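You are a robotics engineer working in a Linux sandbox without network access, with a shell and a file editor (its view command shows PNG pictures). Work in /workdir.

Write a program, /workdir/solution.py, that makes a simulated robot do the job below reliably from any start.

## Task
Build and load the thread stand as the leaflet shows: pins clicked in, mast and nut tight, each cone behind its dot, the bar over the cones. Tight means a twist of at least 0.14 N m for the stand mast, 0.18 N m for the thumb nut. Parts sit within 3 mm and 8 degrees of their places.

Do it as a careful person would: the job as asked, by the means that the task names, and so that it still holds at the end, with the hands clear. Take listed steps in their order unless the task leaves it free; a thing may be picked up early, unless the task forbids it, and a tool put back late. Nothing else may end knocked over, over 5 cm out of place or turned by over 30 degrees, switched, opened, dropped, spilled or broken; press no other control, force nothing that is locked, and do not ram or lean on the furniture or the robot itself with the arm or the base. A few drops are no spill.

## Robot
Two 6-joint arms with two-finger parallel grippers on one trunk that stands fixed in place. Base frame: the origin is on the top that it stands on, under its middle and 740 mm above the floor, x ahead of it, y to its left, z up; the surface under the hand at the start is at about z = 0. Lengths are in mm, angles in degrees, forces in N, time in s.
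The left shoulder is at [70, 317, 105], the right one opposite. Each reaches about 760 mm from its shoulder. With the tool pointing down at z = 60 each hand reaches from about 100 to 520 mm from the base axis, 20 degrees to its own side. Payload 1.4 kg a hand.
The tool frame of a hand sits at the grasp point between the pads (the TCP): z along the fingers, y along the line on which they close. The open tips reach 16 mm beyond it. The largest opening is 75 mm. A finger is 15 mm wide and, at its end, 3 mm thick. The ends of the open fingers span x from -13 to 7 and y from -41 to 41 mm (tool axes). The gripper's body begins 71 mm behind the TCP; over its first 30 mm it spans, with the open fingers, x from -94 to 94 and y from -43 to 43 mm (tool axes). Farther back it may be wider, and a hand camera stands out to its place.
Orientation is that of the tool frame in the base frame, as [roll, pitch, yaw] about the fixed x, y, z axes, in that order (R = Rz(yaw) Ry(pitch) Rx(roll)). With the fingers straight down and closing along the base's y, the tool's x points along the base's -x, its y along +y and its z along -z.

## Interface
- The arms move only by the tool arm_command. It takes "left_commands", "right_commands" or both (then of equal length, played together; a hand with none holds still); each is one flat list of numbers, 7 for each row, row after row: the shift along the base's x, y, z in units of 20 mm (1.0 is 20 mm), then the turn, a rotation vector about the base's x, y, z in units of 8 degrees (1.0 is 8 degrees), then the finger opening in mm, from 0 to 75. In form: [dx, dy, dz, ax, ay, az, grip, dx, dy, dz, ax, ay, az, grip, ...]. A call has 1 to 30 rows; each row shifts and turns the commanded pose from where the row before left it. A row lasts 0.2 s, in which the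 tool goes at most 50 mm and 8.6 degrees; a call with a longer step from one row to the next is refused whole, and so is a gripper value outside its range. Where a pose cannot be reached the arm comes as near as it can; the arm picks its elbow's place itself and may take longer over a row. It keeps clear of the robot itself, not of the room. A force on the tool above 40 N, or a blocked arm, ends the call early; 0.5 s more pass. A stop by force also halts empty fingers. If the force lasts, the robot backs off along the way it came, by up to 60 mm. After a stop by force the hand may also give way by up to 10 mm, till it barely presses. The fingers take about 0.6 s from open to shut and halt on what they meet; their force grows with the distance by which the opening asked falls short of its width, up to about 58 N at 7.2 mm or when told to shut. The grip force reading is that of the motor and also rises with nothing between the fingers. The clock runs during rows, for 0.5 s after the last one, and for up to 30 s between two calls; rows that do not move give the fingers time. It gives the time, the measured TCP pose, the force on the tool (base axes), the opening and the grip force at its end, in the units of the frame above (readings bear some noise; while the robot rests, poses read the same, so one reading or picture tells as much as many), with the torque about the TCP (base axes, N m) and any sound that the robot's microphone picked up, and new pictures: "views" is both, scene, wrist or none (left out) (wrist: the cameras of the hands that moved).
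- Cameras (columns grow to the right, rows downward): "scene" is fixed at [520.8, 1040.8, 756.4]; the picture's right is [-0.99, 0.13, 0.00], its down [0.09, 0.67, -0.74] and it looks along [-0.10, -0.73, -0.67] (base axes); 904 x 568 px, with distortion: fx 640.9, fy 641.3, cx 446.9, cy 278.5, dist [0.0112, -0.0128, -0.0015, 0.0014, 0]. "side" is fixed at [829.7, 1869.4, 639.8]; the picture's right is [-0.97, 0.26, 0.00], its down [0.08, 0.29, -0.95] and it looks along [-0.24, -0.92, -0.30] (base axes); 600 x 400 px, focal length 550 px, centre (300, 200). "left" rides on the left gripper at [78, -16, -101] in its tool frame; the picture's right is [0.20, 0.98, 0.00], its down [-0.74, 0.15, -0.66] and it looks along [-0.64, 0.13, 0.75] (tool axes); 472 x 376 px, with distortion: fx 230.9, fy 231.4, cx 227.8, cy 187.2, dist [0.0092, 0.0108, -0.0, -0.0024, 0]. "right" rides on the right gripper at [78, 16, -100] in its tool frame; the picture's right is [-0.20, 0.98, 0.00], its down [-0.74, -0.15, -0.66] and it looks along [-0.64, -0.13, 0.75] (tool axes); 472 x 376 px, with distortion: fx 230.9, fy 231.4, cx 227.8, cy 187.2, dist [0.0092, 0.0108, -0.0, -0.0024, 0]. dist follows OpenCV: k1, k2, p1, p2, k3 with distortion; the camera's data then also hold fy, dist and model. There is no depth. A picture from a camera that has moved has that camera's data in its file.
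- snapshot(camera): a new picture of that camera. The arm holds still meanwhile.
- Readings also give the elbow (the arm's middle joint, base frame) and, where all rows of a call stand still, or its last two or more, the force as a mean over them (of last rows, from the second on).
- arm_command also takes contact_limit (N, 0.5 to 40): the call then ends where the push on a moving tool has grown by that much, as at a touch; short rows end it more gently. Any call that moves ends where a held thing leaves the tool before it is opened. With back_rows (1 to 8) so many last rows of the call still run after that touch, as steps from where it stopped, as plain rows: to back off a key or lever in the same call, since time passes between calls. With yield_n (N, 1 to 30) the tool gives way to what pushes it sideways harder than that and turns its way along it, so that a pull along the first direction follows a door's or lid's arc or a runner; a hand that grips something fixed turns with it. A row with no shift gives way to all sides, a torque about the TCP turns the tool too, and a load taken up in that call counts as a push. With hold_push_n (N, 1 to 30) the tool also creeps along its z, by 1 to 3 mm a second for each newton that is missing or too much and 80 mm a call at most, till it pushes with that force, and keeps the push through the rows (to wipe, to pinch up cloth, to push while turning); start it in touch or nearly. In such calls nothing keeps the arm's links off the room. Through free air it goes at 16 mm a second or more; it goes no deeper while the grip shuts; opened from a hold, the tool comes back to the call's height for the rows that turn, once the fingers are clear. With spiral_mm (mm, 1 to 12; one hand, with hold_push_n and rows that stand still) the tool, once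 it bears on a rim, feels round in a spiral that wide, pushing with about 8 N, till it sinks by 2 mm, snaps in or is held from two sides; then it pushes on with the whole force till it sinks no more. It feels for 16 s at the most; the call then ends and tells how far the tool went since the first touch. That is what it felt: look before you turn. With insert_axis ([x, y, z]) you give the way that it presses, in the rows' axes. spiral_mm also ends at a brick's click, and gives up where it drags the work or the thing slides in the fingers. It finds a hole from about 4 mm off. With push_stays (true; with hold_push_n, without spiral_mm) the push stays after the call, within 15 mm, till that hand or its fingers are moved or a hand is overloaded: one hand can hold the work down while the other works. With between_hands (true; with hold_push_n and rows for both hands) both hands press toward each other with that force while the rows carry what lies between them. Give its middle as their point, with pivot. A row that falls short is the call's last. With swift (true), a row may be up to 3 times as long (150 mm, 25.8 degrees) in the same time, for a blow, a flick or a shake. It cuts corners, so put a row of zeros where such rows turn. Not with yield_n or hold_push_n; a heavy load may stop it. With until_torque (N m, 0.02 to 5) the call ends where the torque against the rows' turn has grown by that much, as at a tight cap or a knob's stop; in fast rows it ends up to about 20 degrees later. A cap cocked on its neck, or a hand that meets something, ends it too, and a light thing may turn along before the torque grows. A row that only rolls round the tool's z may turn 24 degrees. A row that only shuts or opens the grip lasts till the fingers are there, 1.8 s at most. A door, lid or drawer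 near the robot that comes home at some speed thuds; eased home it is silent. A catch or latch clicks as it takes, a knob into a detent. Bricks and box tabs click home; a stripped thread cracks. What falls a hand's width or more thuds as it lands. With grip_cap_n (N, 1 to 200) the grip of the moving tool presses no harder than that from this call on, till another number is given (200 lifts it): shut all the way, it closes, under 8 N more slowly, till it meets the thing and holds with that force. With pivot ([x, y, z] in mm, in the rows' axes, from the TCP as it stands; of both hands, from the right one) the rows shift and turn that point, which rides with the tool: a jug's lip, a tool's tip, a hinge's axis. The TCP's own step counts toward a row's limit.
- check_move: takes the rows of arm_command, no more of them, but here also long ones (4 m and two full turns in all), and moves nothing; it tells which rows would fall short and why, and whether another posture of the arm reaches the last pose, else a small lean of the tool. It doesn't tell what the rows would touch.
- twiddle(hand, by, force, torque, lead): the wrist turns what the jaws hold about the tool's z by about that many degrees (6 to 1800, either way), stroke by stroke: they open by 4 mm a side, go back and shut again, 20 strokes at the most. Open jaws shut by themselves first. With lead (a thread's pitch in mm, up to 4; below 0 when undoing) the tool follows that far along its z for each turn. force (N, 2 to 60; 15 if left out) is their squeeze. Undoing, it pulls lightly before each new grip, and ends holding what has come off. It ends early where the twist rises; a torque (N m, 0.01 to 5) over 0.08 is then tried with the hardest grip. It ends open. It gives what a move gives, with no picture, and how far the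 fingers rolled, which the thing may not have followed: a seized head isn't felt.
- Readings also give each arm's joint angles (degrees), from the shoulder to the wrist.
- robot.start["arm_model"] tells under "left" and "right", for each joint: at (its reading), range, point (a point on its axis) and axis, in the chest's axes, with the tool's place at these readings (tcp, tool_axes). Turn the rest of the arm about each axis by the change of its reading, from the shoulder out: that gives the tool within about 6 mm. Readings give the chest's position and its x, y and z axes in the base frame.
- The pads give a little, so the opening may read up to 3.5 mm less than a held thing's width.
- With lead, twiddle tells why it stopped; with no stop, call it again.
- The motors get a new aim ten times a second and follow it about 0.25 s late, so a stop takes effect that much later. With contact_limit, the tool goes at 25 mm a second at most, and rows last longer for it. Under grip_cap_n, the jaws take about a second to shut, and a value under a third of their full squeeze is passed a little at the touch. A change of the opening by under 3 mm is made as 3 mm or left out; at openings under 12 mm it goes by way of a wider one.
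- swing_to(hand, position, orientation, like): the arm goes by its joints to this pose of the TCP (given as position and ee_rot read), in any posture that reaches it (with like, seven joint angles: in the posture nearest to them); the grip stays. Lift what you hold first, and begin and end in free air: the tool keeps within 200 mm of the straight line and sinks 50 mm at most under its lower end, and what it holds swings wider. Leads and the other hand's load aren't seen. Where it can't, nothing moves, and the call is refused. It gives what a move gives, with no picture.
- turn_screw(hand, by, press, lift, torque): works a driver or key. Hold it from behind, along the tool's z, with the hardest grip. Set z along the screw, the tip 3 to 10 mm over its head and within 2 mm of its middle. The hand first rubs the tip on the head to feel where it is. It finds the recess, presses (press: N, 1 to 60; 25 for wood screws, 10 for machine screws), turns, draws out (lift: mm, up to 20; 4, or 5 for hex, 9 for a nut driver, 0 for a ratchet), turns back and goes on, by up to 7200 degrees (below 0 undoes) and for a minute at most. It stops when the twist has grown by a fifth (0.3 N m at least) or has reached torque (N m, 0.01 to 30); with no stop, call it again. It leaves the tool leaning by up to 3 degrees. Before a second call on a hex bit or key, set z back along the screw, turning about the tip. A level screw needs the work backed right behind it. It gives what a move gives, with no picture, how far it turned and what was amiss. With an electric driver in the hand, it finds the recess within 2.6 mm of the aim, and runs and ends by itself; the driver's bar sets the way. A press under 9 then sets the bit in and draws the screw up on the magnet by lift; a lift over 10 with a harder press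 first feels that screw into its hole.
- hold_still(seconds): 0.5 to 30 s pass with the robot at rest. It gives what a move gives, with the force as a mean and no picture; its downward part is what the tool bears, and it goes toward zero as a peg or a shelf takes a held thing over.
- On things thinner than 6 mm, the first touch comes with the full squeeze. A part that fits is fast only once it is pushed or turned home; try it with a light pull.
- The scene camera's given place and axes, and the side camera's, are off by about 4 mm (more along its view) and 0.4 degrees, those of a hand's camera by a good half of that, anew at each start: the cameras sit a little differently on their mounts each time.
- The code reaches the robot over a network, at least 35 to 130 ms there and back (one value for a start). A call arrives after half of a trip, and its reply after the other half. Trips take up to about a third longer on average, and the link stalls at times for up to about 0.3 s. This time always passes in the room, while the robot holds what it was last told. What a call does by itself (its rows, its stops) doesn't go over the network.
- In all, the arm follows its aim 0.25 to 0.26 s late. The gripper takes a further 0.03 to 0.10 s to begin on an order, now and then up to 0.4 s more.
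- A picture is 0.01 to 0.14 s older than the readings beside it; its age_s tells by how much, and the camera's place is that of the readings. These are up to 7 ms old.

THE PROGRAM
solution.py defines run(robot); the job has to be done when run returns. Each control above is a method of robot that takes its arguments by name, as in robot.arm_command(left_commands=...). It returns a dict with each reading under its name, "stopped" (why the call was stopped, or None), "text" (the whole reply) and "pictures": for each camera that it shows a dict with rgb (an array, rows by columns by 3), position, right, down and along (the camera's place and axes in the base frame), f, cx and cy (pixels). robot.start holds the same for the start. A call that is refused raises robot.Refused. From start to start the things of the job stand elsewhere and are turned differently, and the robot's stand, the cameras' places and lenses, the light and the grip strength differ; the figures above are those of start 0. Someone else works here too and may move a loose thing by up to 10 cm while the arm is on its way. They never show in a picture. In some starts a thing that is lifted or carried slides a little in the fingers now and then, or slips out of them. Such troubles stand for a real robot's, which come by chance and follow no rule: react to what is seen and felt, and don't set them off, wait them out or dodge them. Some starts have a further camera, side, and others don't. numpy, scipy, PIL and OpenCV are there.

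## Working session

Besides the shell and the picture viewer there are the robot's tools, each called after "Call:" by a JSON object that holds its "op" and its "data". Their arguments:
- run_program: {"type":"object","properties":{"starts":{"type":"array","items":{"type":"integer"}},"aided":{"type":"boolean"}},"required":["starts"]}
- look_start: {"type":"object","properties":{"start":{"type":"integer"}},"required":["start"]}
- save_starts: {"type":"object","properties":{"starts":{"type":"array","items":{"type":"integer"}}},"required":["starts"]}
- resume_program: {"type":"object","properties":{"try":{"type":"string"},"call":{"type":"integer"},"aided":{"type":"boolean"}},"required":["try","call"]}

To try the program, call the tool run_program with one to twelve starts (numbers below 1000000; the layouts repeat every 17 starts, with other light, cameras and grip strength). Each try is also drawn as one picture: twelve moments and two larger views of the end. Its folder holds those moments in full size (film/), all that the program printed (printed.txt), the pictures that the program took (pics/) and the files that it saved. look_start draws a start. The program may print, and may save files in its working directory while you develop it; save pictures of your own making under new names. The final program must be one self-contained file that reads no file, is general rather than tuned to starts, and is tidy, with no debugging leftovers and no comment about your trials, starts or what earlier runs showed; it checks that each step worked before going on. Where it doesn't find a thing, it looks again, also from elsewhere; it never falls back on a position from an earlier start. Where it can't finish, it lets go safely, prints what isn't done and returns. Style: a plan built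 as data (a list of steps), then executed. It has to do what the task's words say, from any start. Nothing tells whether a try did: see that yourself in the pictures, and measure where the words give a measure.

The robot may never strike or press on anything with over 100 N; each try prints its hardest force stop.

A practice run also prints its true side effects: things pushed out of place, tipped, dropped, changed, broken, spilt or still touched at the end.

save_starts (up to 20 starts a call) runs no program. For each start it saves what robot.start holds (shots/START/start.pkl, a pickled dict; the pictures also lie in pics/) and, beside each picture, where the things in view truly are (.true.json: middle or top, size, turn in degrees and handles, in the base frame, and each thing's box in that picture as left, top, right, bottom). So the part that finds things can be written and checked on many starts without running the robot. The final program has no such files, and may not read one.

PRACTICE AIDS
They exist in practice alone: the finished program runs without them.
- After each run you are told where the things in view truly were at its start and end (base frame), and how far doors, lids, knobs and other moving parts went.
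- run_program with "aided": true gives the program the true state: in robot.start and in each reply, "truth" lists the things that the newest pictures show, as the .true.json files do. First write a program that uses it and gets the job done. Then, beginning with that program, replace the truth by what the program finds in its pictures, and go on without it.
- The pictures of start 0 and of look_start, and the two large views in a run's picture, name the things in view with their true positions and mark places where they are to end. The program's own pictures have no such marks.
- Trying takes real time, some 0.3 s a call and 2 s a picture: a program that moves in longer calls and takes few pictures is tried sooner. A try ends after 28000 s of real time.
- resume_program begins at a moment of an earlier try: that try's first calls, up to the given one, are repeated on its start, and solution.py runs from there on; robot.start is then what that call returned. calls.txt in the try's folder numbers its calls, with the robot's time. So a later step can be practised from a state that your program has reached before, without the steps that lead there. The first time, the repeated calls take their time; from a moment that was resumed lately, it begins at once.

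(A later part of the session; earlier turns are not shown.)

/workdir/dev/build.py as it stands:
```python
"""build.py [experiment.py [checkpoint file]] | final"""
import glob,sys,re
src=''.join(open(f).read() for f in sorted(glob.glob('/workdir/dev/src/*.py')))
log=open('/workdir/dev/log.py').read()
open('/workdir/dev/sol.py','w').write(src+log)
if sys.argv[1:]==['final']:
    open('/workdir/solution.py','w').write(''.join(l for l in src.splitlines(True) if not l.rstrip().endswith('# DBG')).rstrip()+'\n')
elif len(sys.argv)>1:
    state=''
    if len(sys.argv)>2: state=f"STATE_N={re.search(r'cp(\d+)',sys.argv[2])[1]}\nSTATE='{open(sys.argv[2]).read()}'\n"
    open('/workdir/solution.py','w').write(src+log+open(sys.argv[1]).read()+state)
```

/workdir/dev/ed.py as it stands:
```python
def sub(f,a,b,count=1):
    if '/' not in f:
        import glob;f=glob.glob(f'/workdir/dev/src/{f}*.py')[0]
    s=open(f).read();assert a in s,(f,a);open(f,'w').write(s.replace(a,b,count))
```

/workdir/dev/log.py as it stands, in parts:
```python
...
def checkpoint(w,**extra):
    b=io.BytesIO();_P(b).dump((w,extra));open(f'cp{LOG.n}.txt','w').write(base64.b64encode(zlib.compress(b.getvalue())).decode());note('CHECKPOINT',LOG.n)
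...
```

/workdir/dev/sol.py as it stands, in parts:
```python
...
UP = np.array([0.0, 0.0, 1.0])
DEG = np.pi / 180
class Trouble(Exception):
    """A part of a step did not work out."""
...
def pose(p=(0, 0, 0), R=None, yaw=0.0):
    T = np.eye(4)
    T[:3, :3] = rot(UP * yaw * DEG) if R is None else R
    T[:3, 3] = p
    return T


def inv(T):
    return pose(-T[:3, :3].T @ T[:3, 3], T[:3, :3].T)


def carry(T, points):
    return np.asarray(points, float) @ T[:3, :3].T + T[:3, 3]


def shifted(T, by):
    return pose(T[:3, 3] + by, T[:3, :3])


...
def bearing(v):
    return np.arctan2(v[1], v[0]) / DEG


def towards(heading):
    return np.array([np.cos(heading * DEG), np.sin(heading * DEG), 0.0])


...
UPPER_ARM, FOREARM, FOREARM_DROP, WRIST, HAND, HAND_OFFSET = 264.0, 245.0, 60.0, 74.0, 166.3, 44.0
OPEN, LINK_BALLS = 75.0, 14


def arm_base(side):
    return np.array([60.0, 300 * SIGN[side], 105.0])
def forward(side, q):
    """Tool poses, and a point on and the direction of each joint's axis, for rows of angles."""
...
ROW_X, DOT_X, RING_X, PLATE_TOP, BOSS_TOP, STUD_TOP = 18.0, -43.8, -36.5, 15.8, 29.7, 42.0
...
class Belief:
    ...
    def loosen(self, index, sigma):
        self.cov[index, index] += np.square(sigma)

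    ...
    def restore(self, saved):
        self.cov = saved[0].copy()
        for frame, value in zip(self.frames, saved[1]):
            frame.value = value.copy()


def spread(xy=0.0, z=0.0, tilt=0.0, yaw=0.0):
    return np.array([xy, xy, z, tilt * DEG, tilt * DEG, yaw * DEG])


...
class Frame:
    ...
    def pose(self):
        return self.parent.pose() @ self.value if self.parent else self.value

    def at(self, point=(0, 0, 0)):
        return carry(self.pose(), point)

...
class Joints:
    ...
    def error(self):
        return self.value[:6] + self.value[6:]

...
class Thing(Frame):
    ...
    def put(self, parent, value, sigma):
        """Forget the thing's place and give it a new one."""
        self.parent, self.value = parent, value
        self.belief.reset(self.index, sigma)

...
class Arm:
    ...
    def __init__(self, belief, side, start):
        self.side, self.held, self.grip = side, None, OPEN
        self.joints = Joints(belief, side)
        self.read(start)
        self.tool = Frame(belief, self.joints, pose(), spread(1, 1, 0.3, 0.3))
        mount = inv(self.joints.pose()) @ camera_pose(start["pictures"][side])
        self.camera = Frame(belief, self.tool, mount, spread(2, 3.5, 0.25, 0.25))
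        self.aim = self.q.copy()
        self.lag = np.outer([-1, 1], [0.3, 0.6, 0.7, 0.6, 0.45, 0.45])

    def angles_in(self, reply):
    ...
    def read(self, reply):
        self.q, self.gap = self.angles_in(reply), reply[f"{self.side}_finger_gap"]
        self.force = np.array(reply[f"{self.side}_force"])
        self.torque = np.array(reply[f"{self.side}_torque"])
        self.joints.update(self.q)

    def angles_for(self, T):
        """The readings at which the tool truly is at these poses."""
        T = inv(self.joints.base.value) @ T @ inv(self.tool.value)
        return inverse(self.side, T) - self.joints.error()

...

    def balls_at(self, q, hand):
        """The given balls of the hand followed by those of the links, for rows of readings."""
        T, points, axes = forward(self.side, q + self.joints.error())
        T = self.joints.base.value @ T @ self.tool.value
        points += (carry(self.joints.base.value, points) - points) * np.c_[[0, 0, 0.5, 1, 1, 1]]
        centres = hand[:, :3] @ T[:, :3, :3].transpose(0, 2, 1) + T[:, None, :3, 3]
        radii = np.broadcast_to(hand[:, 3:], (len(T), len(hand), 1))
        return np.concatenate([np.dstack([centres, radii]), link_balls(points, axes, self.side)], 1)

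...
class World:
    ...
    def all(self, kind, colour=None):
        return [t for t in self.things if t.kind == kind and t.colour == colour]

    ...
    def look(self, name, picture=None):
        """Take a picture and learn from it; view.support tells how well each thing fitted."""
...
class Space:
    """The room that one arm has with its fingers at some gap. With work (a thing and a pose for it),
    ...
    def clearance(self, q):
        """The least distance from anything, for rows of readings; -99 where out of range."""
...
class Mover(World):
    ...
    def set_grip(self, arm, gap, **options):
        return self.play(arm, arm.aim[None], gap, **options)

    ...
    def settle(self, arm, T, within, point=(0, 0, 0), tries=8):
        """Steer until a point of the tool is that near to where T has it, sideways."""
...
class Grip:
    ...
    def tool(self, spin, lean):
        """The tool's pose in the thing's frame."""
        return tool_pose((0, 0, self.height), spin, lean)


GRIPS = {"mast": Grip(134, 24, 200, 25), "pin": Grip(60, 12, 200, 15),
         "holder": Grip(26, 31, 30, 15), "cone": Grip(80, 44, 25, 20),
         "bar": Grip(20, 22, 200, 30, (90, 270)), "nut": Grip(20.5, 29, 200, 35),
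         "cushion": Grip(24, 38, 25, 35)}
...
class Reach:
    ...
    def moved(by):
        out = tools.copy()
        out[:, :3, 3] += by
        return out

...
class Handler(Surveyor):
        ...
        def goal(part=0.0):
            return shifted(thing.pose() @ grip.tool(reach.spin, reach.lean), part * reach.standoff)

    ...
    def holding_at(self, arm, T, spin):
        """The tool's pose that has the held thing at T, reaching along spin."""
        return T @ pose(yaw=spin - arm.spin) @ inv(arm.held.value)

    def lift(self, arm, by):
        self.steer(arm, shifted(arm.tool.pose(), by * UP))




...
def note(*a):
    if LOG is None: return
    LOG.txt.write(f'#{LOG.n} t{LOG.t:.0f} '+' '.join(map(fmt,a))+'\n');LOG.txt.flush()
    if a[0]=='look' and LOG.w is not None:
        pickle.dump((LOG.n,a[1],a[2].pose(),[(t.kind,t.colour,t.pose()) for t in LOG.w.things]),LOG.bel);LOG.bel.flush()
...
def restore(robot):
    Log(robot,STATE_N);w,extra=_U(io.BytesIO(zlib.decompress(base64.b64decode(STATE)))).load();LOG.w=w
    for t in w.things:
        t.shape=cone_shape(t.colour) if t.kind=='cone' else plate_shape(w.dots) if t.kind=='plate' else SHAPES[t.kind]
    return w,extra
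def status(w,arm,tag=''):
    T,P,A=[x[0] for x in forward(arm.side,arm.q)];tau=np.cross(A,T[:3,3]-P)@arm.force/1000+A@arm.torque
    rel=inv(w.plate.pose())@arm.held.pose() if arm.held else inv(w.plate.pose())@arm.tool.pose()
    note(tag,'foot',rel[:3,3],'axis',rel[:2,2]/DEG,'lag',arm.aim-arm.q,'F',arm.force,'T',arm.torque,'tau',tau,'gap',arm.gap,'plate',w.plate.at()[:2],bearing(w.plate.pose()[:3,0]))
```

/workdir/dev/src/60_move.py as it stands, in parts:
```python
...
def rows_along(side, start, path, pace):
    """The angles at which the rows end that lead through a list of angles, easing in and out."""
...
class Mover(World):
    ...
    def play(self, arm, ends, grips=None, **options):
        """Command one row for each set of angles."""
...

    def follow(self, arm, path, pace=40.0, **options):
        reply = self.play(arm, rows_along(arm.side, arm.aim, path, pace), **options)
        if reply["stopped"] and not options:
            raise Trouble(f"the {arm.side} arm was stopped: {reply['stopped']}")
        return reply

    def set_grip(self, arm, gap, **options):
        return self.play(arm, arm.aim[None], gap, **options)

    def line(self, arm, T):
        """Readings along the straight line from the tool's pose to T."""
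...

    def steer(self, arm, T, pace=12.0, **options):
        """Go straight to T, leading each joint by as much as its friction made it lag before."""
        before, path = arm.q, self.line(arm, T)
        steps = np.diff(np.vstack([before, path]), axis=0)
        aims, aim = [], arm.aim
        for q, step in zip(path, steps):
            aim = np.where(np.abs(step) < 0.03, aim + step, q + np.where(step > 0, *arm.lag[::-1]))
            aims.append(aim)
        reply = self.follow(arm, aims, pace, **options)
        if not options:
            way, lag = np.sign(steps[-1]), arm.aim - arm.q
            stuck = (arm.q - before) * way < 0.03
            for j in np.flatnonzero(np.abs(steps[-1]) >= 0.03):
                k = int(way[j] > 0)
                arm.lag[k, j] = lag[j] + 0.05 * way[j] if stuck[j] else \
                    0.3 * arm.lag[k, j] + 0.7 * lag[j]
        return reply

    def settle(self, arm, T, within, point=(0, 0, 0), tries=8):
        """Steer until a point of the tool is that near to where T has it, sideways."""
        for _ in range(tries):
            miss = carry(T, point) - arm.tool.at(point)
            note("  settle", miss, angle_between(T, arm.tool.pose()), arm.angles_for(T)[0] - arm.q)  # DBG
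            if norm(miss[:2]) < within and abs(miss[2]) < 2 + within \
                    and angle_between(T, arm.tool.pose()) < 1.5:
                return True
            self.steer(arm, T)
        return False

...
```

```bash
cd /workdir && python3 - <<'E'
import sys;sys.path.insert(0,'dev')
from ed import sub
sub('10','OPEN, LINK_BALLS = 75.0, 14\n','''OPEN, LINK_BALLS = 75.0, 14
STIFFNESS = np.array([80, 80, 80, 10, 10, 10]) * DEG  # of the joints, in N m per degree
FRICTION_LAG = np.array([0.3, 0.58, 0.6, 0.55, 0.42, 0.38])
''')
sub('50','''        self.lag = np.outer([-1, 1], [0.3, 0.6, 0.7, 0.6, 0.45, 0.45])
''','''        self.sag, self.lag, self.way = np.zeros(6), FRICTION_LAG.copy(), np.zeros(6)
''')
sub('50','''    def balls_at(self''','''    def give(self, q, force, point):
        """How far the joints give way when a point of the tool presses with a force."""
        T, points, axes = (a[0] for a in forward(self.side, q + self.joints.error()))
        return np.cross(axes, carry(T, point) - points) @ force / 1000 / STIFFNESS

    def learn(self, miss, way):
        """Adapt to the sag and friction that made the joints miss their goal."""
        self.sag = self.sag + 0.5 * miss * np.abs(way)
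        self.lag = np.clip(self.lag + 0.12 * miss * way, 0.5 * FRICTION_LAG, 1.8 * FRICTION_LAG)

    def balls_at(self''')
s=open('dev/src/60_move.py').read()
a=s.index('    def follow(self');b=s.index('    def set_grip')
s=s[:a]+'''    def follow(self, arm, path, pace=40.0, push=None, **options):
        """Go through a list of angles, leading each joint by its sag and its friction. With push,
        the held thing is expected to bear on something, and is pressed down by that much."""
        aims, before = [], arm.q
        for q in path:
            way = np.sign(q - before) * (np.abs(q - before) > 0.04)
            arm.way, before = np.where(way, way, arm.way / 2), q
            aims.append(q + arm.sag + arm.lag * arm.way
                        + (arm.give(q, -push * UP, arm.held.value[:3, 3]) if push else 0))
        reply = self.play(arm, rows_along(arm.side, arm.aim, aims, pace), **options)
        if reply["stopped"] and not options:
            raise Trouble(f"the {arm.side} arm was stopped: {reply['stopped']}")
        if push is None and not reply["stopped"]:
            arm.learn((path[-1] - arm.q).clip(-1.5, 1.5), way)
        return reply

'''+s[b:]
a=s.index('    def steer(self');b=s.index('    def settle')
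s=s[:a]+'''    def steer(self, arm, T, pace=12.0, **options):
        return self.follow(arm, self.line(arm, T), pace, **options)

    def alight(self, arm, T):
        """Come down to T with a run-up in every joint, so that their friction acts the same way
        each time, and as it will on the way further down."""
        q, above = arm.angles_for(np.array([T, shifted(T, 2 * UP)]))
        self.follow(arm, [above + 0.25 * np.sign(above - q), q], 7)

'''+s[b:]
open('dev/src/60_move.py','w').write(s)
E
cat > tmp/e7.py <<'E'
def run(robot):
    w,x=restore(robot);arm=w.arms['right'];t=arm.held;b=x['b'];tip=t.value[:3,3].copy()
    for a in w.arms.values(): a.sag,a.lag,a.way=np.zeros(6),FRICTION_LAG.copy(),np.zeros(6)
    T=lambda z,o=(0,0):w.holding_at(arm,w.plate.pose()@pose((ROW_X+o[0],o[1],z)),b.spin)
    rng=np.random.default_rng(1)
    w.lift(arm,20)
    for name in ('alight','steer'):
        E=[];E2=[]
        for k in range(16):
            o=rng.normal(size=2)*1.0;G=T(STUD_TOP+20,o)
            getattr(w,name)(arm,G);e=arm.tool.at(tip)-carry(G,tip);E.append(e)
            if k>3 and name=='alight':
                q=arm.angles_for(np.array([G,shifted(G,-4*UP)]));w.play(arm,arm.aim+np.outer([.5,1],q[1]-q[0]));E2.append(arm.tool.at(tip)-carry(G,tip))
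            note(name,e,E2[-1] if E2 else '',arm.sag,arm.lag)
        note('  rms',np.sqrt(np.mean(np.square(E[3:]),0)),np.sqrt(np.mean(np.square(E2),0)) if E2 else '')
    for k in range(3): w.alight(arm,T(STUD_TOP+2))
    for k in range(30):
        o=towards(k*137.5)[:2]*(0.3+0.09*k);G=T(STUD_TOP+2,o)
        w.alight(arm,G);e=carry(inv(w.plate.pose()),arm.tool.at(tip))-(ROW_X,0,STUD_TOP)
        q=arm.angles_for(np.array([G,shifted(G,-9*UP)]));w.play(arm,arm.aim+np.outer([.25,.5,.75,1],q[1]-q[0]))
        f=carry(inv(w.plate.pose()),arm.tool.at(tip))-(ROW_X,0,STUD_TOP);note('probe',o,e,f,arm.force,'IN' if f[2]<-2.5 else '')
        w.follow(arm,w.line(arm,shifted(arm.tool.pose(),(4-f[2])*UP)),12,push=0)
        if k%5==4: w.look('right');status(w,arm);note(t.value)
E
python3 dev/build.py tmp/e7.py runs/006_start1/cp39.txt
```

```text
(no output)
```

Call:
{"op": "resume_program", "data": {"try": "006_start1", "call": 39}}

```text
start 1: the program crashed; ended at 129 s after 64 calls; force stops 0; side effects: cone mast is still touched; picture: runs/011_start1/film.png
truly, at the start (base frame, mm): cone holder middle [459.0, 161.0, 20.0], turned -58.0 degrees; overlock cone middle [429.0, -355.0, 54.0], turned -110.0 degrees; cone holder middle [169.0, -30.0, 20.0], turned 58.0 degrees; overlock cone middle [328.0, -342.0, 54.0], turned -10.0 degrees; cone holder middle [642.0, 208.0, 20.0], turned 44.0 degrees; overlock cone middle [526.0, -469.0, 54.0], turned -69.0 degrees; cone holder middle [149.0, 177.0, 20.0], turned -143.0 degrees; overlock cone middle [329.0, -438.0, 54.0], turned -106.0 degrees; guide bar middle [187.0, -247.0, 5.0], turned -92.0 degrees; pin cushion middle [201.0, 67.0, 17.0], turned 5.0 degrees; spool pin middle [308.0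, 161.0, 51.0], turned -98.0 degrees; spool pin middle [301.0, 113.0, 51.0], turned -98.0 degrees; spool pin middle [295.0, 66.0, 51.0], turned -98.0 degrees; spool pin middle [289.0, 18.0, 51.0], turned -98.0 degrees; stand mast middle [281.0, -37.0, 103.0], turned -98.0 degrees; thumb nut middle [282.0, -126.0, 9.0], turned -72.0 degrees
truly, at the end (base frame, mm): cone holder middle [459.0, 161.0, 20.0], turned -58.0 degrees; overlock cone middle [429.0, -355.0, 54.0], turned -110.0 degrees; cone holder middle [169.0, -30.0, 20.0], turned 58.0 degrees; overlock cone middle [328.0, -342.0, 54.0], turned -10.0 degrees; cone holder middle [642.0, 208.0, 20.0], turned 44.0 degrees; overlock cone middle [526.0, -469.0, 54.0], turned -69.0 degrees; cone holder middle [149.0, 177.0, 20.0], turned -143.0 degrees; overlock cone middle [329.0, -438.0, 54.0], turned -106.0 degrees; guide bar middle [187.0, -247.0, 5.0], turned -92.0 degrees; pin cushion middle [201.0, 67.0, 17.0], turned 5.0 degrees; spool pin middle [308.0, 161.0, 51.0], turned -98.0 degrees; spool pin middle [301.0, 113.0, 51.0], turned -98.0 degrees; spool pin middle [295.0, 65.0, 51.0], turned -98.0 degrees; spool pin middle [289.0, 18.0, 51.0], turned -98.0 degrees; stand mast middle [439.0, -99.0, 135.0], turned -119.0 degrees; thumb nut middle [282.0, -126.0, 9.0], turned -72.0 degrees
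Traceback (most recent call last):
  File "solution.py", line 1722, in run
    if k%5==4: w.look('right');status(w,arm);note(t.value)
                                             ~~~~^^^^^^^^^
  File "solution.py", line 1667, in note
    if a[0]=='look' and LOG.w is not None:
       ^^^^^^^^^^^^
ValueError: The truth value of an array with more than one element is ambiguous. Use a.any() or a.all()
```

```bash
cd /workdir && grep -v look runs/011_start1/notes.txt | cut -d' ' -f3- | cut -c1-130
```

```text
alight [-1.39 0.51 -1.71]  [0.02 -0.26 -0.19 -0.21 0.14 -0.00] [0.30 0.61 0.71 0.57 0.45 0.38]
alight [-1.86 0.19 -3.11]  [-0.10 -0.43 -0.25 -0.27 -0.00 -0.17] [0.28 0.65 0.69 0.59 0.42 0.34]
alight [-0.93 -1.47 -0.59]  [-0.13 -0.43 -0.28 -0.37 -0.12 -0.16] [0.27 0.65 0.69 0.61 0.39 0.34]
alight [0.05 -1.06 -2.47]  [-0.12 -0.28 -0.81 -0.02 -0.23 -0.20] [0.27 0.61 0.56 0.53 0.37 0.33]
alight [-2.12 -0.04 1.04] [-1.01 0.87 -3.85] [-0.11 -0.08 -0.98 -0.07 -0.15 -0.28] [0.27 0.56 0.52 0.54 0.38 0.31]
alight [0.58 -0.16 3.57] [1.70 0.55 -1.02] [-0.12 0.01 -0.72 -0.23 -0.20 -0.27] [0.27 0.54 0.58 0.58 0.37 0.31]
alight [1.45 1.97 0.78] [0.10 0.92 -4.85] [-0.14 -0.08 -0.53 -0.19 -0.10 -0.15] [0.27 0.56 0.63 0.57 0.40 0.34]
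alight [0.40 0.36 -1.73] [-0.65 0.30 -7.15] [-0.08 0.03 -0.92 0.13 -0.00 -0.17] [0.28 0.54 0.54 0.49 0.42 0.34]
alight [0.92 -0.13 2.48] [-0.16 -0.89 -3.45] [-0.08 0.04 -0.66 -0.01 -0.04 -0.14] [0.28 0.54 0.60 0.52 0.41 0.35]
alight [0.21 -0.13 -0.64] [-1.16 -0.38 -7.06] [-0.02 -0.07 -0.56 -0.06 0.03 -0.11] [0.30 0.56 0.62 0.54 0.43 0.35]
alight [0.07 -0.58 1.26] [0.05 -0.07 -2.55] [-0.04 -0.17 -0.25 -0.30 -0.08 -0.16] [0.29 0.59 0.69 0.59 0.40 0.34]
alight [-1.01 0.14 -1.15] [-1.55 -0.15 -7.46] [-0.07 -0.21 -0.30 -0.32 -0.02 -0.07] [0.28 0.60 0.68 0.60 0.42 0.36]
alight [0.16 0.45 -2.16] [-0.95 0.07 -6.47] [-0.10 -0.49 -0.11 -0.40 -0.03 -0.05] [0.28 0.66 0.73 0.62 0.41 0.37]
alight [0.19 -1.52 -0.23] [-0.42 -0.70 -5.34] [-0.04 -0.33 -0.37 -0.27 -0.12 -0.15] [0.29 0.63 0.67 0.59 0.39 0.34]
alight [-1.01 0.54 1.56] [-2.36 0.26 -5.66] [-0.06 -0.36 -0.14 -0.48 -0.04 -0.10] [0.29 0.63 0.72 0.64 0.41 0.36]
alight [0.28 1.62 1.41] [-1.60 1.47 -3.23] [-0.09 -0.19 -0.27 -0.33 0.05 -0.09] [0.28 0.59 0.69 0.60 0.43 0.36]
  rms [0.89 0.92 1.80] [1.20 0.69 5.22]
steer [-2.00 -2.21 -1.27]  [-0.04 -0.15 -0.43 -0.43 0.02 -0.12] [0.29 0.60 0.73 0.58 0.43 0.35]
steer [1.10 0.48 0.18]  [0.01 -0.16 -0.42 -0.34 0.10 -0.06] [0.28 0.60 0.73 0.56 0.41 0.33]
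steer [0.32 -1.28 -3.75]  [0.02 -0.36 -0.53 -0.26 0.04 0.06] [0.28 0.65 0.70 0.54 0.39 0.31]
steer [-1.01 1.86 3.98]  [-0.02 -0.36 0.01 -0.65 0.16 0.00] [0.27 0.65 0.57 0.44 0.36 0.29]
steer [1.48 -1.35 -0.84]  [0.05 -0.55 0.22 -0.73 0.14 0.14] [0.25 0.70 0.62 0.46 0.35 0.26]
steer [-1.00 2.11 -1.34]  [-0.03 -0.51 0.22 -0.73 0.22 0.09] [0.23 0.69 0.62 0.46 0.33 0.25]
steer [-0.93 -0.71 -1.55]  [-0.03 -0.49 0.02 -0.68 0.24 0.09] [0.23 0.69 0.67 0.47 0.34 0.25]
steer [1.10 0.66 2.28]  [-0.03 -0.49 0.35 -0.82 0.24 0.01] [0.23 0.69 0.59 0.44 0.34 0.26]
steer [0.70 -0.62 -2.43]  [0.00 -0.43 -0.02 -0.52 0.24 0.01] [0.24 0.70 0.50 0.37 0.34 0.26]
steer [0.68 -1.24 0.28]  [0.03 -0.29 -0.22 -0.38 0.17 0.07] [0.23 0.67 0.55 0.40 0.36 0.25]
steer [-1.76 0.47 -0.34]  [-0.08 -0.11 -0.53 -0.28 0.13 0.08] [0.20 0.71 0.62 0.43 0.36 0.25]
steer [-0.40 0.24 -0.43]  [-0.09 -0.19 -0.45 -0.35 0.15 0.09] [0.21 0.70 0.60 0.41 0.36 0.25]
steer [0.86 0.20 0.47]  [-0.18 -0.19 -0.39 -0.32 -0.04 -0.01] [0.19 0.70 0.59 0.40 0.31 0.23]
steer [0.01 -1.19 -2.65]  [-0.10 -0.29 -0.51 -0.26 -0.02 -0.01] [0.16 0.72 0.56 0.39 0.31 0.23]
steer [0.73 -0.21 1.07]  [-0.12 -0.28 -0.42 -0.29 -0.09 -0.01] [0.16 0.72 0.54 0.38 0.29 0.23]
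steer [1.33 1.05 -0.72]  [-0.07 -0.40 -0.34 -0.20 0.02 -0.01] [0.15 0.75 0.56 0.36 0.26 0.23]
  rms [1.02 1.09 1.78] 
probe [0.30 0.00] [-0.62 -0.35 2.86] [-0.74 -0.47 -5.84] [4.20 2.10 0.70] IN
probe [-0.29 0.26] [-0.94 -0.27 5.38] [-1.37 -0.46 -5.04] [2.90 1.70 0.80] IN
probe [0.04 -0.48] [1.27 0.12 1.69] [-0.77 -0.66 -7.44] [3.20 2.50 2.30] IN
probe [0.35 0.45] [-1.47 -0.53 0.24] [-0.54 -0.08 -7.43] [3.60 2.70 2.30] IN
probe [-0.65 -0.11] [-0.38 0.32 1.77] [-0.33 0.50 -7.23] [4.90 2.00 1.50] IN
 foot [18.62 0.56 43.21] axis [0.16 -0.02] lag [0.08 0.02 -0.87 0.16 0.18 0.01] F [-3.80 -1.20 -4.10] T [0.05 -0.05 0.02] tau [0.3
P[58.29 0.71 122.85][65.88 -141.65 -14.33]
```

```bash
cd /workdir && python3 - <<'E'
import sys;sys.path.insert(0,'dev')
from ed import sub
sub('dev/log.py',"if a[0]=='look' and","if isinstance(a[0],str) and a[0]=='look' and")
sub('50','''    def learn(self, miss, way):
        """Adapt to the sag and friction that made the joints miss their goal."""
        self.sag = self.sag + 0.5 * miss * np.abs(way)
        self.lag = np.clip(self.lag + 0.12 * miss * way, 0.5 * FRICTION_LAG, 1.8 * FRICTION_LAG)
''','''    def learn(self, miss, way, moved):
        """Adapt to the sag and friction that made the joints miss their goal; the more so, the
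        farther they have moved."""
        self.doubt += 0.06 + min(moved / 25, 1)
        self.doubt /= self.doubt + 1
        self.sag = self.sag + self.doubt * miss * np.abs(way)
        self.lag = np.clip(self.lag + 0.07 * miss * way, 0.6 * FRICTION_LAG, 1.8 * FRICTION_LAG)
''')
sub('50','FRICTION_LAG.copy(), np.zeros(6)\n','FRICTION_LAG.copy(), np.zeros(6)\n        self.doubt = 1.0\n')
sub('60','''        aims, before = [], arm.q
''','''        aims, before, moved = [], arm.q, np.abs(path[-1] - arm.q).max()
''')
sub('60','.clip(-1.5, 1.5), way)','.clip(-1.5, 1.5), way, moved)')
E
cat > tmp/e8.py <<'E'
def run(robot):
    w,x=restore(robot);arm=w.arms['right'];t=arm.held;b=x['b'];tip=t.value[:3,3].copy()
    for a in w.arms.values(): a.sag,a.lag,a.way,a.doubt=np.zeros(6),FRICTION_LAG.copy(),np.zeros(6),1.5
    T=lambda z,o=(0,0):w.holding_at(arm,w.plate.pose()@pose((ROW_X+o[0],o[1],z)),b.spin)
    rel=lambda:carry(inv(w.plate.pose()),arm.tool.at(tip))-(ROW_X,0,STUD_TOP)
    for k in range(3): w.alight(arm,T(STUD_TOP+5))
    for k in range(15):
        o=towards(k*137.5)[:2]*(1.2+0.2*k)*(k<14);G=T(STUD_TOP+4,o)
        w.alight(arm,G);e=rel()
        q=arm.angles_for(np.array([G,shifted(G,-11*UP)]));w.play(arm,arm.aim+np.outer([.2,.4,.6,.8,1],q[1]-q[0]))
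        f=rel();note('probe',o,e,f,arm.force,'IN' if f[2]<-2.5 else '')
        if k<14: w.follow(arm,w.line(arm,shifted(arm.tool.pose(),(6-f[2])*UP)),12,push=0)
        if k%5==4: w.look('right');status(w,arm);note(t.value)
    checkpoint(w,b=b)
    for F in (2,4,6,8,4):
        w.steer(arm,T(STUD_TOP+rel()[2]),push=F);status(w,arm,f'push {F}')
    checkpoint(w,b=b)
E
python3 dev/build.py tmp/e8.py runs/006_start1/cp39.txt
```

```text
(no output)
```

Call:
{"op": "resume_program", "data": {"try": "006_start1", "call": 39}}

```text
start 1: the program ran to its end; ended at 122 s after 55 calls; force stops 0; side effects: cone mast is still touched; picture: runs/012_start1/film.png
truly, at the start (base frame, mm): cone holder middle [459.0, 161.0, 20.0], turned -58.0 degrees; overlock cone middle [429.0, -355.0, 54.0], turned -110.0 degrees; cone holder middle [169.0, -30.0, 20.0], turned 58.0 degrees; overlock cone middle [328.0, -342.0, 54.0], turned -10.0 degrees; cone holder middle [642.0, 208.0, 20.0], turned 44.0 degrees; overlock cone middle [526.0, -469.0, 54.0], turned -69.0 degrees; cone holder middle [149.0, 177.0, 20.0], turned -143.0 degrees; overlock cone middle [329.0, -438.0, 54.0], turned -106.0 degrees; guide bar middle [187.0, -247.0, 5.0], turned -92.0 degrees; pin cushion middle [201.0, 67.0, 17.0], turned 5.0 degrees; spool pin middle [308.0, 161.0, 51.0], turned -98.0 degrees; spool pin middle [301.0, 113.0, 51.0], turned -98.0 degrees; spool pin middle [295.0, 66.0, 51.0], turned -98.0 degrees; spool pin middle [289.0, 18.0, 51.0], turned -98.0 degrees; stand mast middle [281.0, -37.0, 103.0], turned -98.0 degrees; thumb nut middle [282.0, -126.0, 9.0], turned -72.0 degrees
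truly, at the end (base frame, mm): cone holder middle [459.0, 161.0, 20.0], turned -58.0 degrees; overlock cone middle [429.0, -355.0, 54.0], turned -110.0 degrees; cone holder middle [169.0, -30.0, 20.0], turned 58.0 degrees; overlock cone middle [328.0, -342.0, 54.0], turned -10.0 degrees; cone holder middle [642.0, 208.0, 20.0], turned 44.0 degrees; overlock cone middle [526.0, -469.0, 54.0], turned -69.0 degrees; cone holder middle [149.0, 177.0, 20.0], turned -143.0 degrees; overlock cone middle [329.0, -438.0, 54.0], turned -106.0 degrees; guide bar middle [187.0, -247.0, 5.0], turned -92.0 degrees; pin cushion middle [201.0, 67.0, 17.0], turned 5.0 degrees; spool pin middle [308.0, 161.0, 51.0], turned -98.0 degrees; spool pin middle [301.0, 113.0, 51.0], turned -98.0 degrees; spool pin middle [295.0, 65.0, 51.0], turned -98.0 degrees; spool pin middle [289.0, 18.0, 51.0], turned -98.0 degrees; stand mast middle [440.0, -101.0, 135.0], turned -117.0 degrees; thumb nut middle [282.0, -126.0, 9.0], turned -72.0 degrees
```

```bash
cd /workdir && grep -v look runs/012_start1/notes.txt | cut -d' ' -f1,3- | cut -c1-230
```

```text
#44 probe [1.20 0.00] [-1.38 1.03 1.87] [-0.93 -0.13 -7.36] [4.00 2.50 3.10] IN
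#47 probe [-1.03 0.95] [-2.57 -0.44 -0.48] [-0.97 0.46 -7.35] [3.80 2.00 3.50] IN
#50 probe [0.14 -1.59] [-0.60 -1.03 0.75] [-0.32 -0.15 -7.24] [4.10 1.90 3.00] IN
#53 probe [1.10 1.43] [1.68 1.02 2.46] [0.92 0.36 0.70] [2.40 1.00 5.40] 
#56 probe [-1.97 -0.35] [-2.84 -1.16 2.54] [-0.06 0.58 -7.21] [4.50 1.70 1.90] IN
#58  foot [16.67 -0.53 43.69] axis [0.30 0.04] lag [0.05 0.11 -1.40 0.65 0.03 -0.05] F [-4.30 -1.70 -4.70] T [0.03 -0.05 -0.04] tau [0.16 1.53 2.11 1.30 -0.09 0.05] gap 23.80 plate [423.70 -100.79] -0.00
#58 P[58.27 0.69 122.85][65.89 -141.65 -14.34]
#60 probe [1.86 -1.18] [1.99 -0.81 6.76] [2.01 -0.50 0.80] [3.30 2.10 3.80] 
#63 probe [-0.62 2.32] [0.26 0.62 4.55] [-1.33 0.63 -7.08] [5.60 3.60 3.50] IN
#66 probe [-1.20 -2.31] [-2.49 -2.19 2.81] [-0.21 0.45 -7.45] [3.60 2.10 1.70] IN
#69 probe [2.63 0.96] [2.63 1.15 6.37] [3.16 1.69 0.91] [3.00 2.60 4.70] 
#72 probe [-2.77 1.15] [-1.97 0.67 6.14] [-0.12 1.05 -7.26] [5.40 0.80 2.50] IN
#74  foot [16.75 -0.58 44.09] axis [0.58 0.25] lag [0.15 -0.29 -0.30 -0.30 0.05 0.03] F [-4.30 -2.10 -4.40] T [0.01 -0.09 -0.02] tau [0.03 1.37 2.01 1.30 -0.01 0.00] gap 23.80 plate [423.68 -100.79] 0.01
#74 P[58.25 0.73 122.87][65.89 -141.64 -14.31]
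#76 probe [1.35 -2.90] [2.88 -2.28 2.38] [1.82 -1.96 0.41] [2.40 1.50 4.20] 
#79 probe [1.02 3.24] [0.33 1.03 5.56] [1.00 1.56 0.41] [-0.20 0.10 3.20] 
#82 probe [-3.12 -1.80] [-3.40 -2.06 2.34] [0.02 0.96 -7.60] [2.00 0.80 1.10] IN
#85 probe [3.71 -0.82] [3.51 0.35 4.90] [3.37 0.03 0.52] [3.40 1.60 5.60] 
#88 probe [-0.00 0.00] [2.05 -0.82 4.28] [1.11 -1.08 0.62] [3.50 2.00 5.50] 
#89  foot [19.44 -1.63 42.28] axis [-0.69 -0.24] lag [0.35 -0.00 0.74 -1.35 0.16 0.19] F [3.50 2.00 5.50] T [-0.09 0.22 -0.01] tau [0.06 -1.72 -2.12 -1.05 -0.01 0.02] gap 23.80 plate [423.62 -100.70] 0.00
#89 P[58.25 0.75 122.88][65.89 -141.64 -14.30]
#89 CHECKPOINT 89
#90 push 2 foot [18.23 -1.23 42.01] axis [0.17 0.23] lag [0.39 0.68 0.16 0.57 -0.63 -0.27] F [-1.40 -0.90 -0.10] T [-0.02 -0.05 -0.01] tau [-0.08 -0.11 0.27 0.37 0.07 -0.02] gap 23.80 plate [423.62 -100.70] 0.00
#91 push 4 foot [18.34 -1.21 41.93] axis [0.08 0.19] lag [0.37 0.16 1.51 0.21 -0.51 0.38] F [3.80 1.50 5.50] T [-0.03 0.05 0.05] tau [-0.13 -1.91 -2.27 -1.22 0.09 -0.06] gap 23.80 plate [423.62 -100.70] 0.00
#92 push 6 foot [17.56 -0.98 41.85] axis [0.02 0.06] lag [0.36 1.11 1.39 1.18 -0.67 0.38] F [2.70 1.70 7.10] T [-0.07 0.05 -0.02] tau [0.09 -2.60 -2.60 -1.09 0.04 0.01] gap 23.80 plate [423.62 -100.70] 0.00
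#93 push 8 foot [17.63 -1.36 41.36] axis [0.11 0.10] lag [0.42 2.87 0.82 2.07 -0.48 0.43] F [-2.00 -1.80 6.00] T [-0.03 0.06 -0.05] tau [-0.34 -2.58 -1.29 0.34 0.17 -0.00] gap 23.80 plate [423.62 -100.70] 0.00
#94 push 4 foot [18.72 -1.44 41.67] axis [-0.02 0.14] lag [0.42 1.22 0.61 0.29 0.08 0.35] F [-2.10 -1.40 1.20] T [-0.04 0.02 -0.01] tau [-0.13 -0.64 0.10 0.56 0.08 -0.03] gap 23.80 plate [423.62 -100.70] 0.00
#94 CHECKPOINT 94
```

```bash
cd /workdir && python3 - <<'E'
import sys;sys.path.insert(0,'dev')
from ed import sub
sub('50','''    def give(self, q, force, point):
        """How far the joints give way when a point of the tool presses with a force."""
        T, points, axes = (a[0] for a in forward(self.side, q + self.joints.error()))
        return np.cross(axes, carry(T, point) - points) @ force / 1000 / STIFFNESS
''','''    def give(self, q, push=0.0, twist=0.0):
        """How far the joints give way when the TCP presses down and twists clockwise."""
        T, points, axes = (a[0] for a in forward(self.side, q + self.joints.error()))
        return -(push * np.cross(axes, T[:3, 3] - points) / 1000 + twist * axes)[:, 2] / STIFFNESS
''')
sub('60','''            aims.append(q + arm.sag + arm.lag * arm.way
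                        + (arm.give(q, -push * UP, arm.held.value[:3, 3]) if push else 0))
''','''            aims.append(q + arm.sag + arm.lag * arm.way + arm.give(q, push or 0))
''')
sub('60','the held thing is expected to bear on something, and is pressed down by that much.','the hand is expected to bear on something, and presses down by that much.')
E
cat > tmp/e9.py <<'E'
def run(robot):
    w,x=restore(robot);arm=w.arms['right'];t=arm.held;b=x['b'];tip=t.value[:3,3].copy();grip=GRIPS['mast']
    T=lambda z,o=(0,0):w.holding_at(arm,w.plate.pose()@pose((ROW_X+o[0],o[1],z)),b.spin)
    rel=lambda:carry(inv(w.plate.pose()),arm.tool.at(tip))-(ROW_X,0,STUD_TOP)
    w.steer(arm,T(STUD_TOP+6),push=0)
    for k in range(5):
        G=T(STUD_TOP+4,(-1,0));w.alight(arm,G);e=rel()
        q=arm.angles_for(np.array([G,shifted(G,-11*UP)]));w.play(arm,arm.aim+np.outer([.2,.4,.6,.8,1],q[1]-q[0]))
        f=rel();note('probe',e,f,arm.force)
        if f[2]<-2.5: break
        w.steer(arm,T(STUD_TOP+6),push=0)
    w.steer(arm,T(STUD_TOP+rel()[2]),push=4);status(w,arm,'seated')
    z=STUD_TOP+rel()[2];t.put(w.plate,pose((ROW_X,0,z)),spread(.3,1,.3));arm.held=None
    at=lambda s:t.pose()@grip.tool(s,b.lean)
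    def arc(a,c,**k): return w.follow(arm,arm.angles_for(np.array([at(s) for s in np.linspace(a,c,2+int(abs(c-a)/5))[1:]])),**k)
    space=Space(w,arm,40,work=(t,t.pose()));S=np.arange(-90,130,10);note('room',S,space.clearance(arm.angles_for(np.array([at(s) for s in S]))))
    hi,lo=b.spin+40,b.spin-50;s=b.spin
    for k in range(22):
        while s>lo:
            arc(s,max(lo,s-30),pace=14,push=3);s=max(lo,s-30)
            d=arm.aim-arm.q-arm.sag-arm.lag*arm.way-arm.give(arm.q,3)
            note('turn',k,s,'d',d,'Tz',arm.torque[2],'err',carry(inv(t.pose()),arm.tool.at())-(0,0,grip.height),'yaw',bearing(-arm.tool.pose()[:3,0])-bearing(-at(s)[:3,0]))
            if abs(d[5])>2: checkpoint(w,b=b,s=s);w.look('left');status(w,arm);return
        arc(s,s,push=0)
        w.set_grip(arm,40);arc(s,hi,pace=24);s=hi
        w.belief.loosen(t.index,spread(.1,.5,.2));w.look('right');note('mast',t.value,'plate',w.plate.at()[:2],bearing(w.plate.pose()[:3,0]))
        w.settle(arm,at(s),1.5,tries=3);checkpoint(w,b=b,s=s);w.set_grip(arm,0)
E
python3 dev/build.py tmp/e9.py runs/012_start1/cp94.txt
```

```text
(no output)
```

Call:
{"op": "resume_program", "data": {"try": "012_start1", "call": 94}}

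```text
start 1: the program ran to its end; ended at 356 s after 108 calls; force stops 0; side effects: cone mast is still touched; picture: runs/013_start1/film.png
truly, at the start (base frame, mm): cone holder middle [459.0, 161.0, 20.0], turned -58.0 degrees; overlock cone middle [429.0, -355.0, 54.0], turned -110.0 degrees; cone holder middle [169.0, -30.0, 20.0], turned 58.0 degrees; overlock cone middle [328.0, -342.0, 54.0], turned -10.0 degrees; cone holder middle [642.0, 208.0, 20.0], turned 44.0 degrees; overlock cone middle [526.0, -469.0, 54.0], turned -69.0 degrees; cone holder middle [149.0, 177.0, 20.0], turned -143.0 degrees; overlock cone middle [329.0, -438.0, 54.0], turned -106.0 degrees; guide bar middle [187.0, -247.0, 5.0], turned -92.0 degrees; pin cushion middle [201.0, 67.0, 17.0], turned 5.0 degrees; spool pin middle [308.0, 161.0, 51.0], turned -98.0 degrees; spool pin middle [301.0, 113.0, 51.0], turned -98.0 degrees; spool pin middle [295.0, 66.0, 51.0], turned -98.0 degrees; spool pin middle [289.0, 18.0, 51.0], turned -98.0 degrees; stand mast middle [281.0, -37.0, 103.0], turned -98.0 degrees; thumb nut middle [282.0, -126.0, 9.0], turned -72.0 degrees
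truly, at the end (base frame, mm): cone holder middle [459.0, 161.0, 20.0], turned -58.0 degrees; overlock cone middle [429.0, -355.0, 54.0], turned -110.0 degrees; cone holder middle [169.0, -30.0, 20.0], turned 58.0 degrees; overlock cone middle [328.0, -342.0, 54.0], turned -10.0 degrees; cone holder middle [642.0, 208.0, 20.0], turned 44.0 degrees; overlock cone middle [526.0, -469.0, 54.0], turned -69.0 degrees; cone holder middle [149.0, 177.0, 20.0], turned -143.0 degrees; overlock cone middle [329.0, -438.0, 54.0], turned -106.0 degrees; guide bar middle [187.0, -247.0, 5.0], turned -92.0 degrees; pin cushion middle [201.0, 67.0, 17.0], turned 5.0 degrees; spool pin middle [308.0, 161.0, 51.0], turned -98.0 degrees; spool pin middle [301.0, 113.0, 51.0], turned -98.0 degrees; spool pin middle [295.0, 65.0, 51.0], turned -98.0 degrees; spool pin middle [289.0, 18.0, 51.0], turned -98.0 degrees; stand mast middle [438.0, -100.0, 123.0], turned -120.0 degrees; thumb nut middle [282.0, -126.0, 9.0], turned -72.0 degrees
```

```bash
cd /workdir && grep -v -e look -e settle runs/013_start1/notes.txt | cut -d' ' -f1,3- | cut -c1-230
```

```text
#97 probe [-0.44 0.28 4.39] [-1.75 0.35 -7.51] [4.90 1.20 2.50]
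#98 seated foot [17.73 -0.76 33.73] axis [0.09 -0.11] lag [0.36 0.32 1.16 0.50 0.41 0.12] F [-0.10 -1.60 2.10] T [-0.14 0.13 -0.02] tau [-0.61 -0.73 -0.31 0.26 0.30 -0.08] gap 23.80 plate [423.62 -100.70] 0.00
#98 room [-90.00 -80.00 -70.00 -60.00 -50.00 -40.00 -30.00 -20.00 -10.00 0.00 10.00 20.00 30.00 40.00 50.00 60.00 70.00 80.00 90.00 100.00 110.00 120.00] [-99.00 -99.00 -99.00 -99.00 -99.00 -99.00 8.94 8.94 8.94 8.94 8.94 8.94 8.9
#99 turn 0 -10 d [0.01 0.42 -0.24 0.18 0.26 0.87] Tz 0.00 err [-0.81 -0.08 1.86] yaw 0.87
#100 turn 0 -30 d [0.01 0.10 0.31 -0.29 0.06 0.45] Tz 0.07 err [-0.63 -0.44 1.94] yaw 0.44
#104 mast P[18.05 -0.04 33.52][0.12 0.02 -0.00] plate [423.59 -100.93] -0.03
#107 CHECKPOINT 107
#109 turn 1 30 d [-0.09 0.65 -0.58 0.69 0.38 0.36] Tz 0.08 err [-0.28 1.57 2.71] yaw 0.51
#110 turn 1 0 d [0.04 0.46 -0.21 0.35 0.27 0.71] Tz 0.04 err [0.17 0.19 2.55] yaw 0.60
#111 turn 1 -30 d [0.02 0.36 -0.02 0.02 0.15 0.53] Tz 0.06 err [-0.59 -0.21 2.46] yaw 0.41
#115 mast P[18.06 -0.04 33.36][0.15 -0.02 -0.00] plate [423.57 -100.97] -0.02
#115 CHECKPOINT 115
#117 turn 2 30 d [-0.06 0.19 -0.29 0.04 0.34 0.53] Tz 0.07 err [-1.56 0.52 -0.03] yaw 0.64
#118 turn 2 0 d [-0.09 0.11 -0.12 -0.08 0.26 0.39] Tz 0.09 err [-1.42 0.58 0.00] yaw 0.54
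#119 turn 2 -30 d [-0.00 -0.15 0.32 -0.44 0.49 0.40] Tz 0.04 err [-1.70 0.60 -0.10] yaw 0.57
#123 mast P[18.09 -0.05 33.04][0.18 -0.03 -0.00] plate [423.52 -101.05] -0.03
#123 CHECKPOINT 123
#125 turn 3 30 d [-0.09 -0.27 0.23 -0.40 0.29 0.51] Tz 0.05 err [-1.49 0.53 -1.08] yaw 0.67
#126 turn 3 0 d [-0.06 -0.62 0.83 -0.88 0.40 0.33] Tz 0.11 err [-1.39 0.89 -1.16] yaw 0.59
#127 turn 3 -30 d [0.02 -0.14 0.05 -0.24 0.58 0.52] Tz 0.08 err [-1.71 0.64 -1.24] yaw 0.70
#131 mast P[18.10 -0.06 32.79][0.20 -0.07 -0.00] plate [423.50 -101.03] -0.03
#131 CHECKPOINT 131
#133 turn 4 30 d [0.04 0.15 -0.32 0.20 0.33 0.60] Tz 0.09 err [-0.59 0.24 -0.21] yaw 0.66
#134 turn 4 0 d [-0.03 -0.15 0.15 -0.21 0.38 0.64] Tz 0.09 err [-0.91 0.52 -0.61] yaw 0.79
#135 turn 4 -30 d [-0.06 0.11 -0.24 0.04 0.33 0.36] Tz 0.07 err [-1.43 0.70 -0.50] yaw 0.51
#139 mast P[18.12 -0.07 32.49][0.21 -0.10 -0.00] plate [423.50 -101.04] -0.04
#139 CHECKPOINT 139
#141 turn 5 30 d [-0.12 -0.05 -0.02 -0.05 0.15 0.10] Tz 0.05 err [-1.04 0.97 -0.53] yaw 0.26
#142 turn 5 0 d [-0.01 -0.63 0.89 -0.79 0.42 0.15] Tz 0.06 err [-0.67 1.03 -0.83] yaw 0.30
#143 turn 5 -30 d [0.11 -0.32 0.41 -0.48 0.63 0.16] Tz 0.04 err [-1.20 0.50 -0.93] yaw 0.23
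#147 mast P[18.14 -0.06 32.13][0.27 -0.13 -0.00] plate [423.44 -101.06] -0.06
#147 CHECKPOINT 147
#149 turn 6 30 d [-0.11 -0.10 0.01 0.18 0.34 0.42] Tz 0.07 err [-0.23 1.71 -0.38] yaw 0.59
#150 turn 6 0 d [-0.06 -0.71 1.03 -0.81 0.14 -0.04] Tz 0.07 err [-0.07 0.97 -0.58] yaw 0.13
#151 turn 6 -30 d [0.03 -0.83 1.29 -0.97 0.32 0.06] Tz 0.14 err [-0.23 0.75 -0.60] yaw 0.27
#155 mast P[18.13 -0.05 31.85][0.26 -0.13 -0.00] plate [423.44 -101.08] -0.07
#155 CHECKPOINT 155
#157 turn 7 30 d [-0.07 -0.14 0.07 -0.05 0.37 0.70] Tz 0.05 err [-0.43 0.98 -0.62] yaw 0.81
#158 turn 7 0 d [-0.08 -0.33 0.34 -0.28 0.17 0.27] Tz 0.07 err [-0.37 0.86 -0.91] yaw 0.44
#159 turn 7 -30 d [0.08 -0.03 -0.06 0.02 0.59 0.93] Tz 0.03 err [-1.05 0.35 -0.81] yaw 0.98
#163 mast P[18.16 -0.05 31.60][0.28 -0.15 -0.00] plate [423.42 -101.08] -0.08
#163 CHECKPOINT 163
#165 turn 8 30 d [-0.07 -0.01 -0.04 0.10 0.38 0.45] Tz 0.09 err [-0.49 1.41 -0.07] yaw 0.61
#166 turn 8 0 d [-0.04 -0.15 0.18 -0.09 0.22 0.45] Tz 0.05 err [-0.16 0.69 -0.25] yaw 0.55
#167 turn 8 -30 d [-0.07 -0.49 0.82 -0.77 0.16 -0.16] Tz 0.09 err [-0.91 0.70 -0.18] yaw 0.09
#171 mast P[18.19 -0.03 31.35][0.25 -0.17 -0.00] plate [423.36 -101.03] -0.07
#171 CHECKPOINT 171
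#173 turn 9 30 d [0.00 0.09 -0.19 0.21 0.32 0.43] Tz 0.06 err [-0.29 1.31 -0.12] yaw 0.57
#174 turn 9 0 d [0.00 -0.07 0.08 0.04 0.27 0.57] Tz 0.03 err [0.03 0.54 -0.11] yaw 0.62
#175 turn 9 -30 d [0.06 -0.22 0.40 -0.27 0.31 0.53] Tz 0.00 err [-0.32 0.16 -0.03] yaw 0.57
#179 mast P[18.20 -0.03 31.07][0.25 -0.15 -0.00] plate [423.31 -101.00] -0.08
#182 CHECKPOINT 182
#184 turn 10 30 d [-0.12 0.46 -0.85 0.63 0.18 0.24] Tz 0.00 err [-1.13 1.03 -0.45] yaw 0.29
#185 turn 10 0 d [-0.10 0.18 -0.55 0.40 0.19 0.40] Tz 0.04 err [-0.80 0.74 -1.24] yaw 0.54
#186 turn 10 -30 d [0.01 0.23 -0.49 0.32 0.38 0.74] Tz 0.06 err [-1.06 0.28 -0.66] yaw 0.78
#190 mast P[18.23 -0.05 30.76][0.30 -0.16 -0.00] plate [423.32 -101.01] -0.09
#190 CHECKPOINT 190
#192 turn 11 30 d [-0.23 0.44 -0.47 0.27 0.01 0.38] Tz 0.09 err [-1.25 0.87 0.94] yaw 0.72
#193 turn 11 0 d [0.04 -0.15 0.38 -0.34 0.12 0.62] Tz 0.01 err [-0.11 -0.54 0.55] yaw 0.67
#194 turn 11 -30 d [-0.07 -0.58 1.14 -1.00 0.28 0.05] Tz 0.05 err [-1.15 0.90 0.51] yaw 0.32
#198 mast P[18.24 -0.06 30.42][0.28 -0.16 -0.00] plate [423.31 -101.02] -0.10
#198 CHECKPOINT 198
#200 turn 12 30 d [-0.04 0.51 -0.68 0.37 0.48 0.84] Tz 0.17 err [-1.55 0.53 0.58] yaw 1.02
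#201 turn 12 0 d [-0.02 -0.23 0.42 -0.28 0.81 2.30] Tz 0.42 err [-0.86 0.64 0.06] yaw 2.59
#201 CHECKPOINT 201
#202  foot [16.83 -0.06 164.45] axis [23.94 0.95] lag [0.65 0.13 2.00 0.60 0.88 3.20] F [-3.50 -3.10 0.40] T [0.01 -0.01 0.42] tau [-0.07 -0.45 0.69 1.06 0.04 -0.50] gap 23.80 plate [423.44 -101.08] -0.06
```

```bash
cd /workdir && cat > tmp/e10.py <<'E'
def run(robot):
    w,x=restore(robot);arm=w.arms['right'];t=w.all('mast')[0];b=x['b'];s=x['s'];grip=GRIPS['mast']
    P=t.pose();at=lambda s:P@grip.tool(s,b.lean)
    for k in range(14):
        s-=1.5 if k<8 else 3
        w.follow(arm,arm.angles_for(at(s)),pace=14,push=0)
        d=arm.aim-arm.q-arm.sag-arm.lag*arm.way
        w.belief.loosen(w.plate.index,spread(1,0,0,1));w.look('left')
        note('turn',s,'d',d,'Tz',arm.torque[2],'hand',bearing(-arm.tool.pose()[:3,0]),'plate',w.plate.at()[:2],bearing(w.plate.pose()[:3,0]))
    w.set_grip(arm,40)
E
python3 dev/build.py tmp/e10.py runs/013_start1/cp201.txt
```

```text
(no output)
```

Call:
{"op": "resume_program", "data": {"try": "013_start1", "call": 201}}

```text
start 1: the program ran to its end; ended at 376 s after 29 calls; force stops 0; side effects: none; picture: runs/014_start1/film.png
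truly, at the start (base frame, mm): cone holder middle [459.0, 161.0, 20.0], turned -58.0 degrees; overlock cone middle [429.0, -355.0, 54.0], turned -110.0 degrees; cone holder middle [169.0, -30.0, 20.0], turned 58.0 degrees; overlock cone middle [328.0, -342.0, 54.0], turned -10.0 degrees; cone holder middle [642.0, 208.0, 20.0], turned 44.0 degrees; overlock cone middle [526.0, -469.0, 54.0], turned -69.0 degrees; cone holder middle [149.0, 177.0, 20.0], turned -143.0 degrees; overlock cone middle [329.0, -438.0, 54.0], turned -106.0 degrees; guide bar middle [187.0, -247.0, 5.0], turned -92.0 degrees; pin cushion middle [201.0, 67.0, 17.0], turned 5.0 degrees; spool pin middle [308.0, 161.0, 51.0], turned -98.0 degrees; spool pin middle [301.0, 113.0, 51.0], turned -98.0 degrees; spool pin middle [295.0, 66.0, 51.0], turned -98.0 degrees; spool pin middle [289.0, 18.0, 51.0], turned -98.0 degrees; stand mast middle [281.0, -37.0, 103.0], turned -98.0 degrees; thumb nut middle [282.0, -126.0, 9.0], turned -72.0 degrees
truly, at the end (base frame, mm): cone holder middle [459.0, 161.0, 20.0], turned -58.0 degrees; overlock cone middle [429.0, -355.0, 54.0], turned -110.0 degrees; cone holder middle [169.0, -30.0, 20.0], turned 58.0 degrees; overlock cone middle [328.0, -342.0, 54.0], turned -10.0 degrees; cone holder middle [642.0, 208.0, 20.0], turned 44.0 degrees; overlock cone middle [526.0, -469.0, 54.0], turned -69.0 degrees; cone holder middle [149.0, 177.0, 20.0], turned -143.0 degrees; overlock cone middle [329.0, -438.0, 54.0], turned -106.0 degrees; guide bar middle [187.0, -247.0, 5.0], turned -92.0 degrees; pin cushion middle [201.0, 67.0, 17.0], turned 5.0 degrees; spool pin middle [308.0, 161.0, 51.0], turned -98.0 degrees; spool pin middle [301.0,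 113.0, 51.0], turned -98.0 degrees; spool pin middle [295.0, 65.0, 51.0], turned -98.0 degrees; spool pin middle [289.0, 18.0, 51.0], turned -98.0 degrees; stand mast middle [438.0, -100.0, 123.0], turned -120.0 degrees; thumb nut middle [282.0, -126.0, 9.0], turned -72.0 degrees
```

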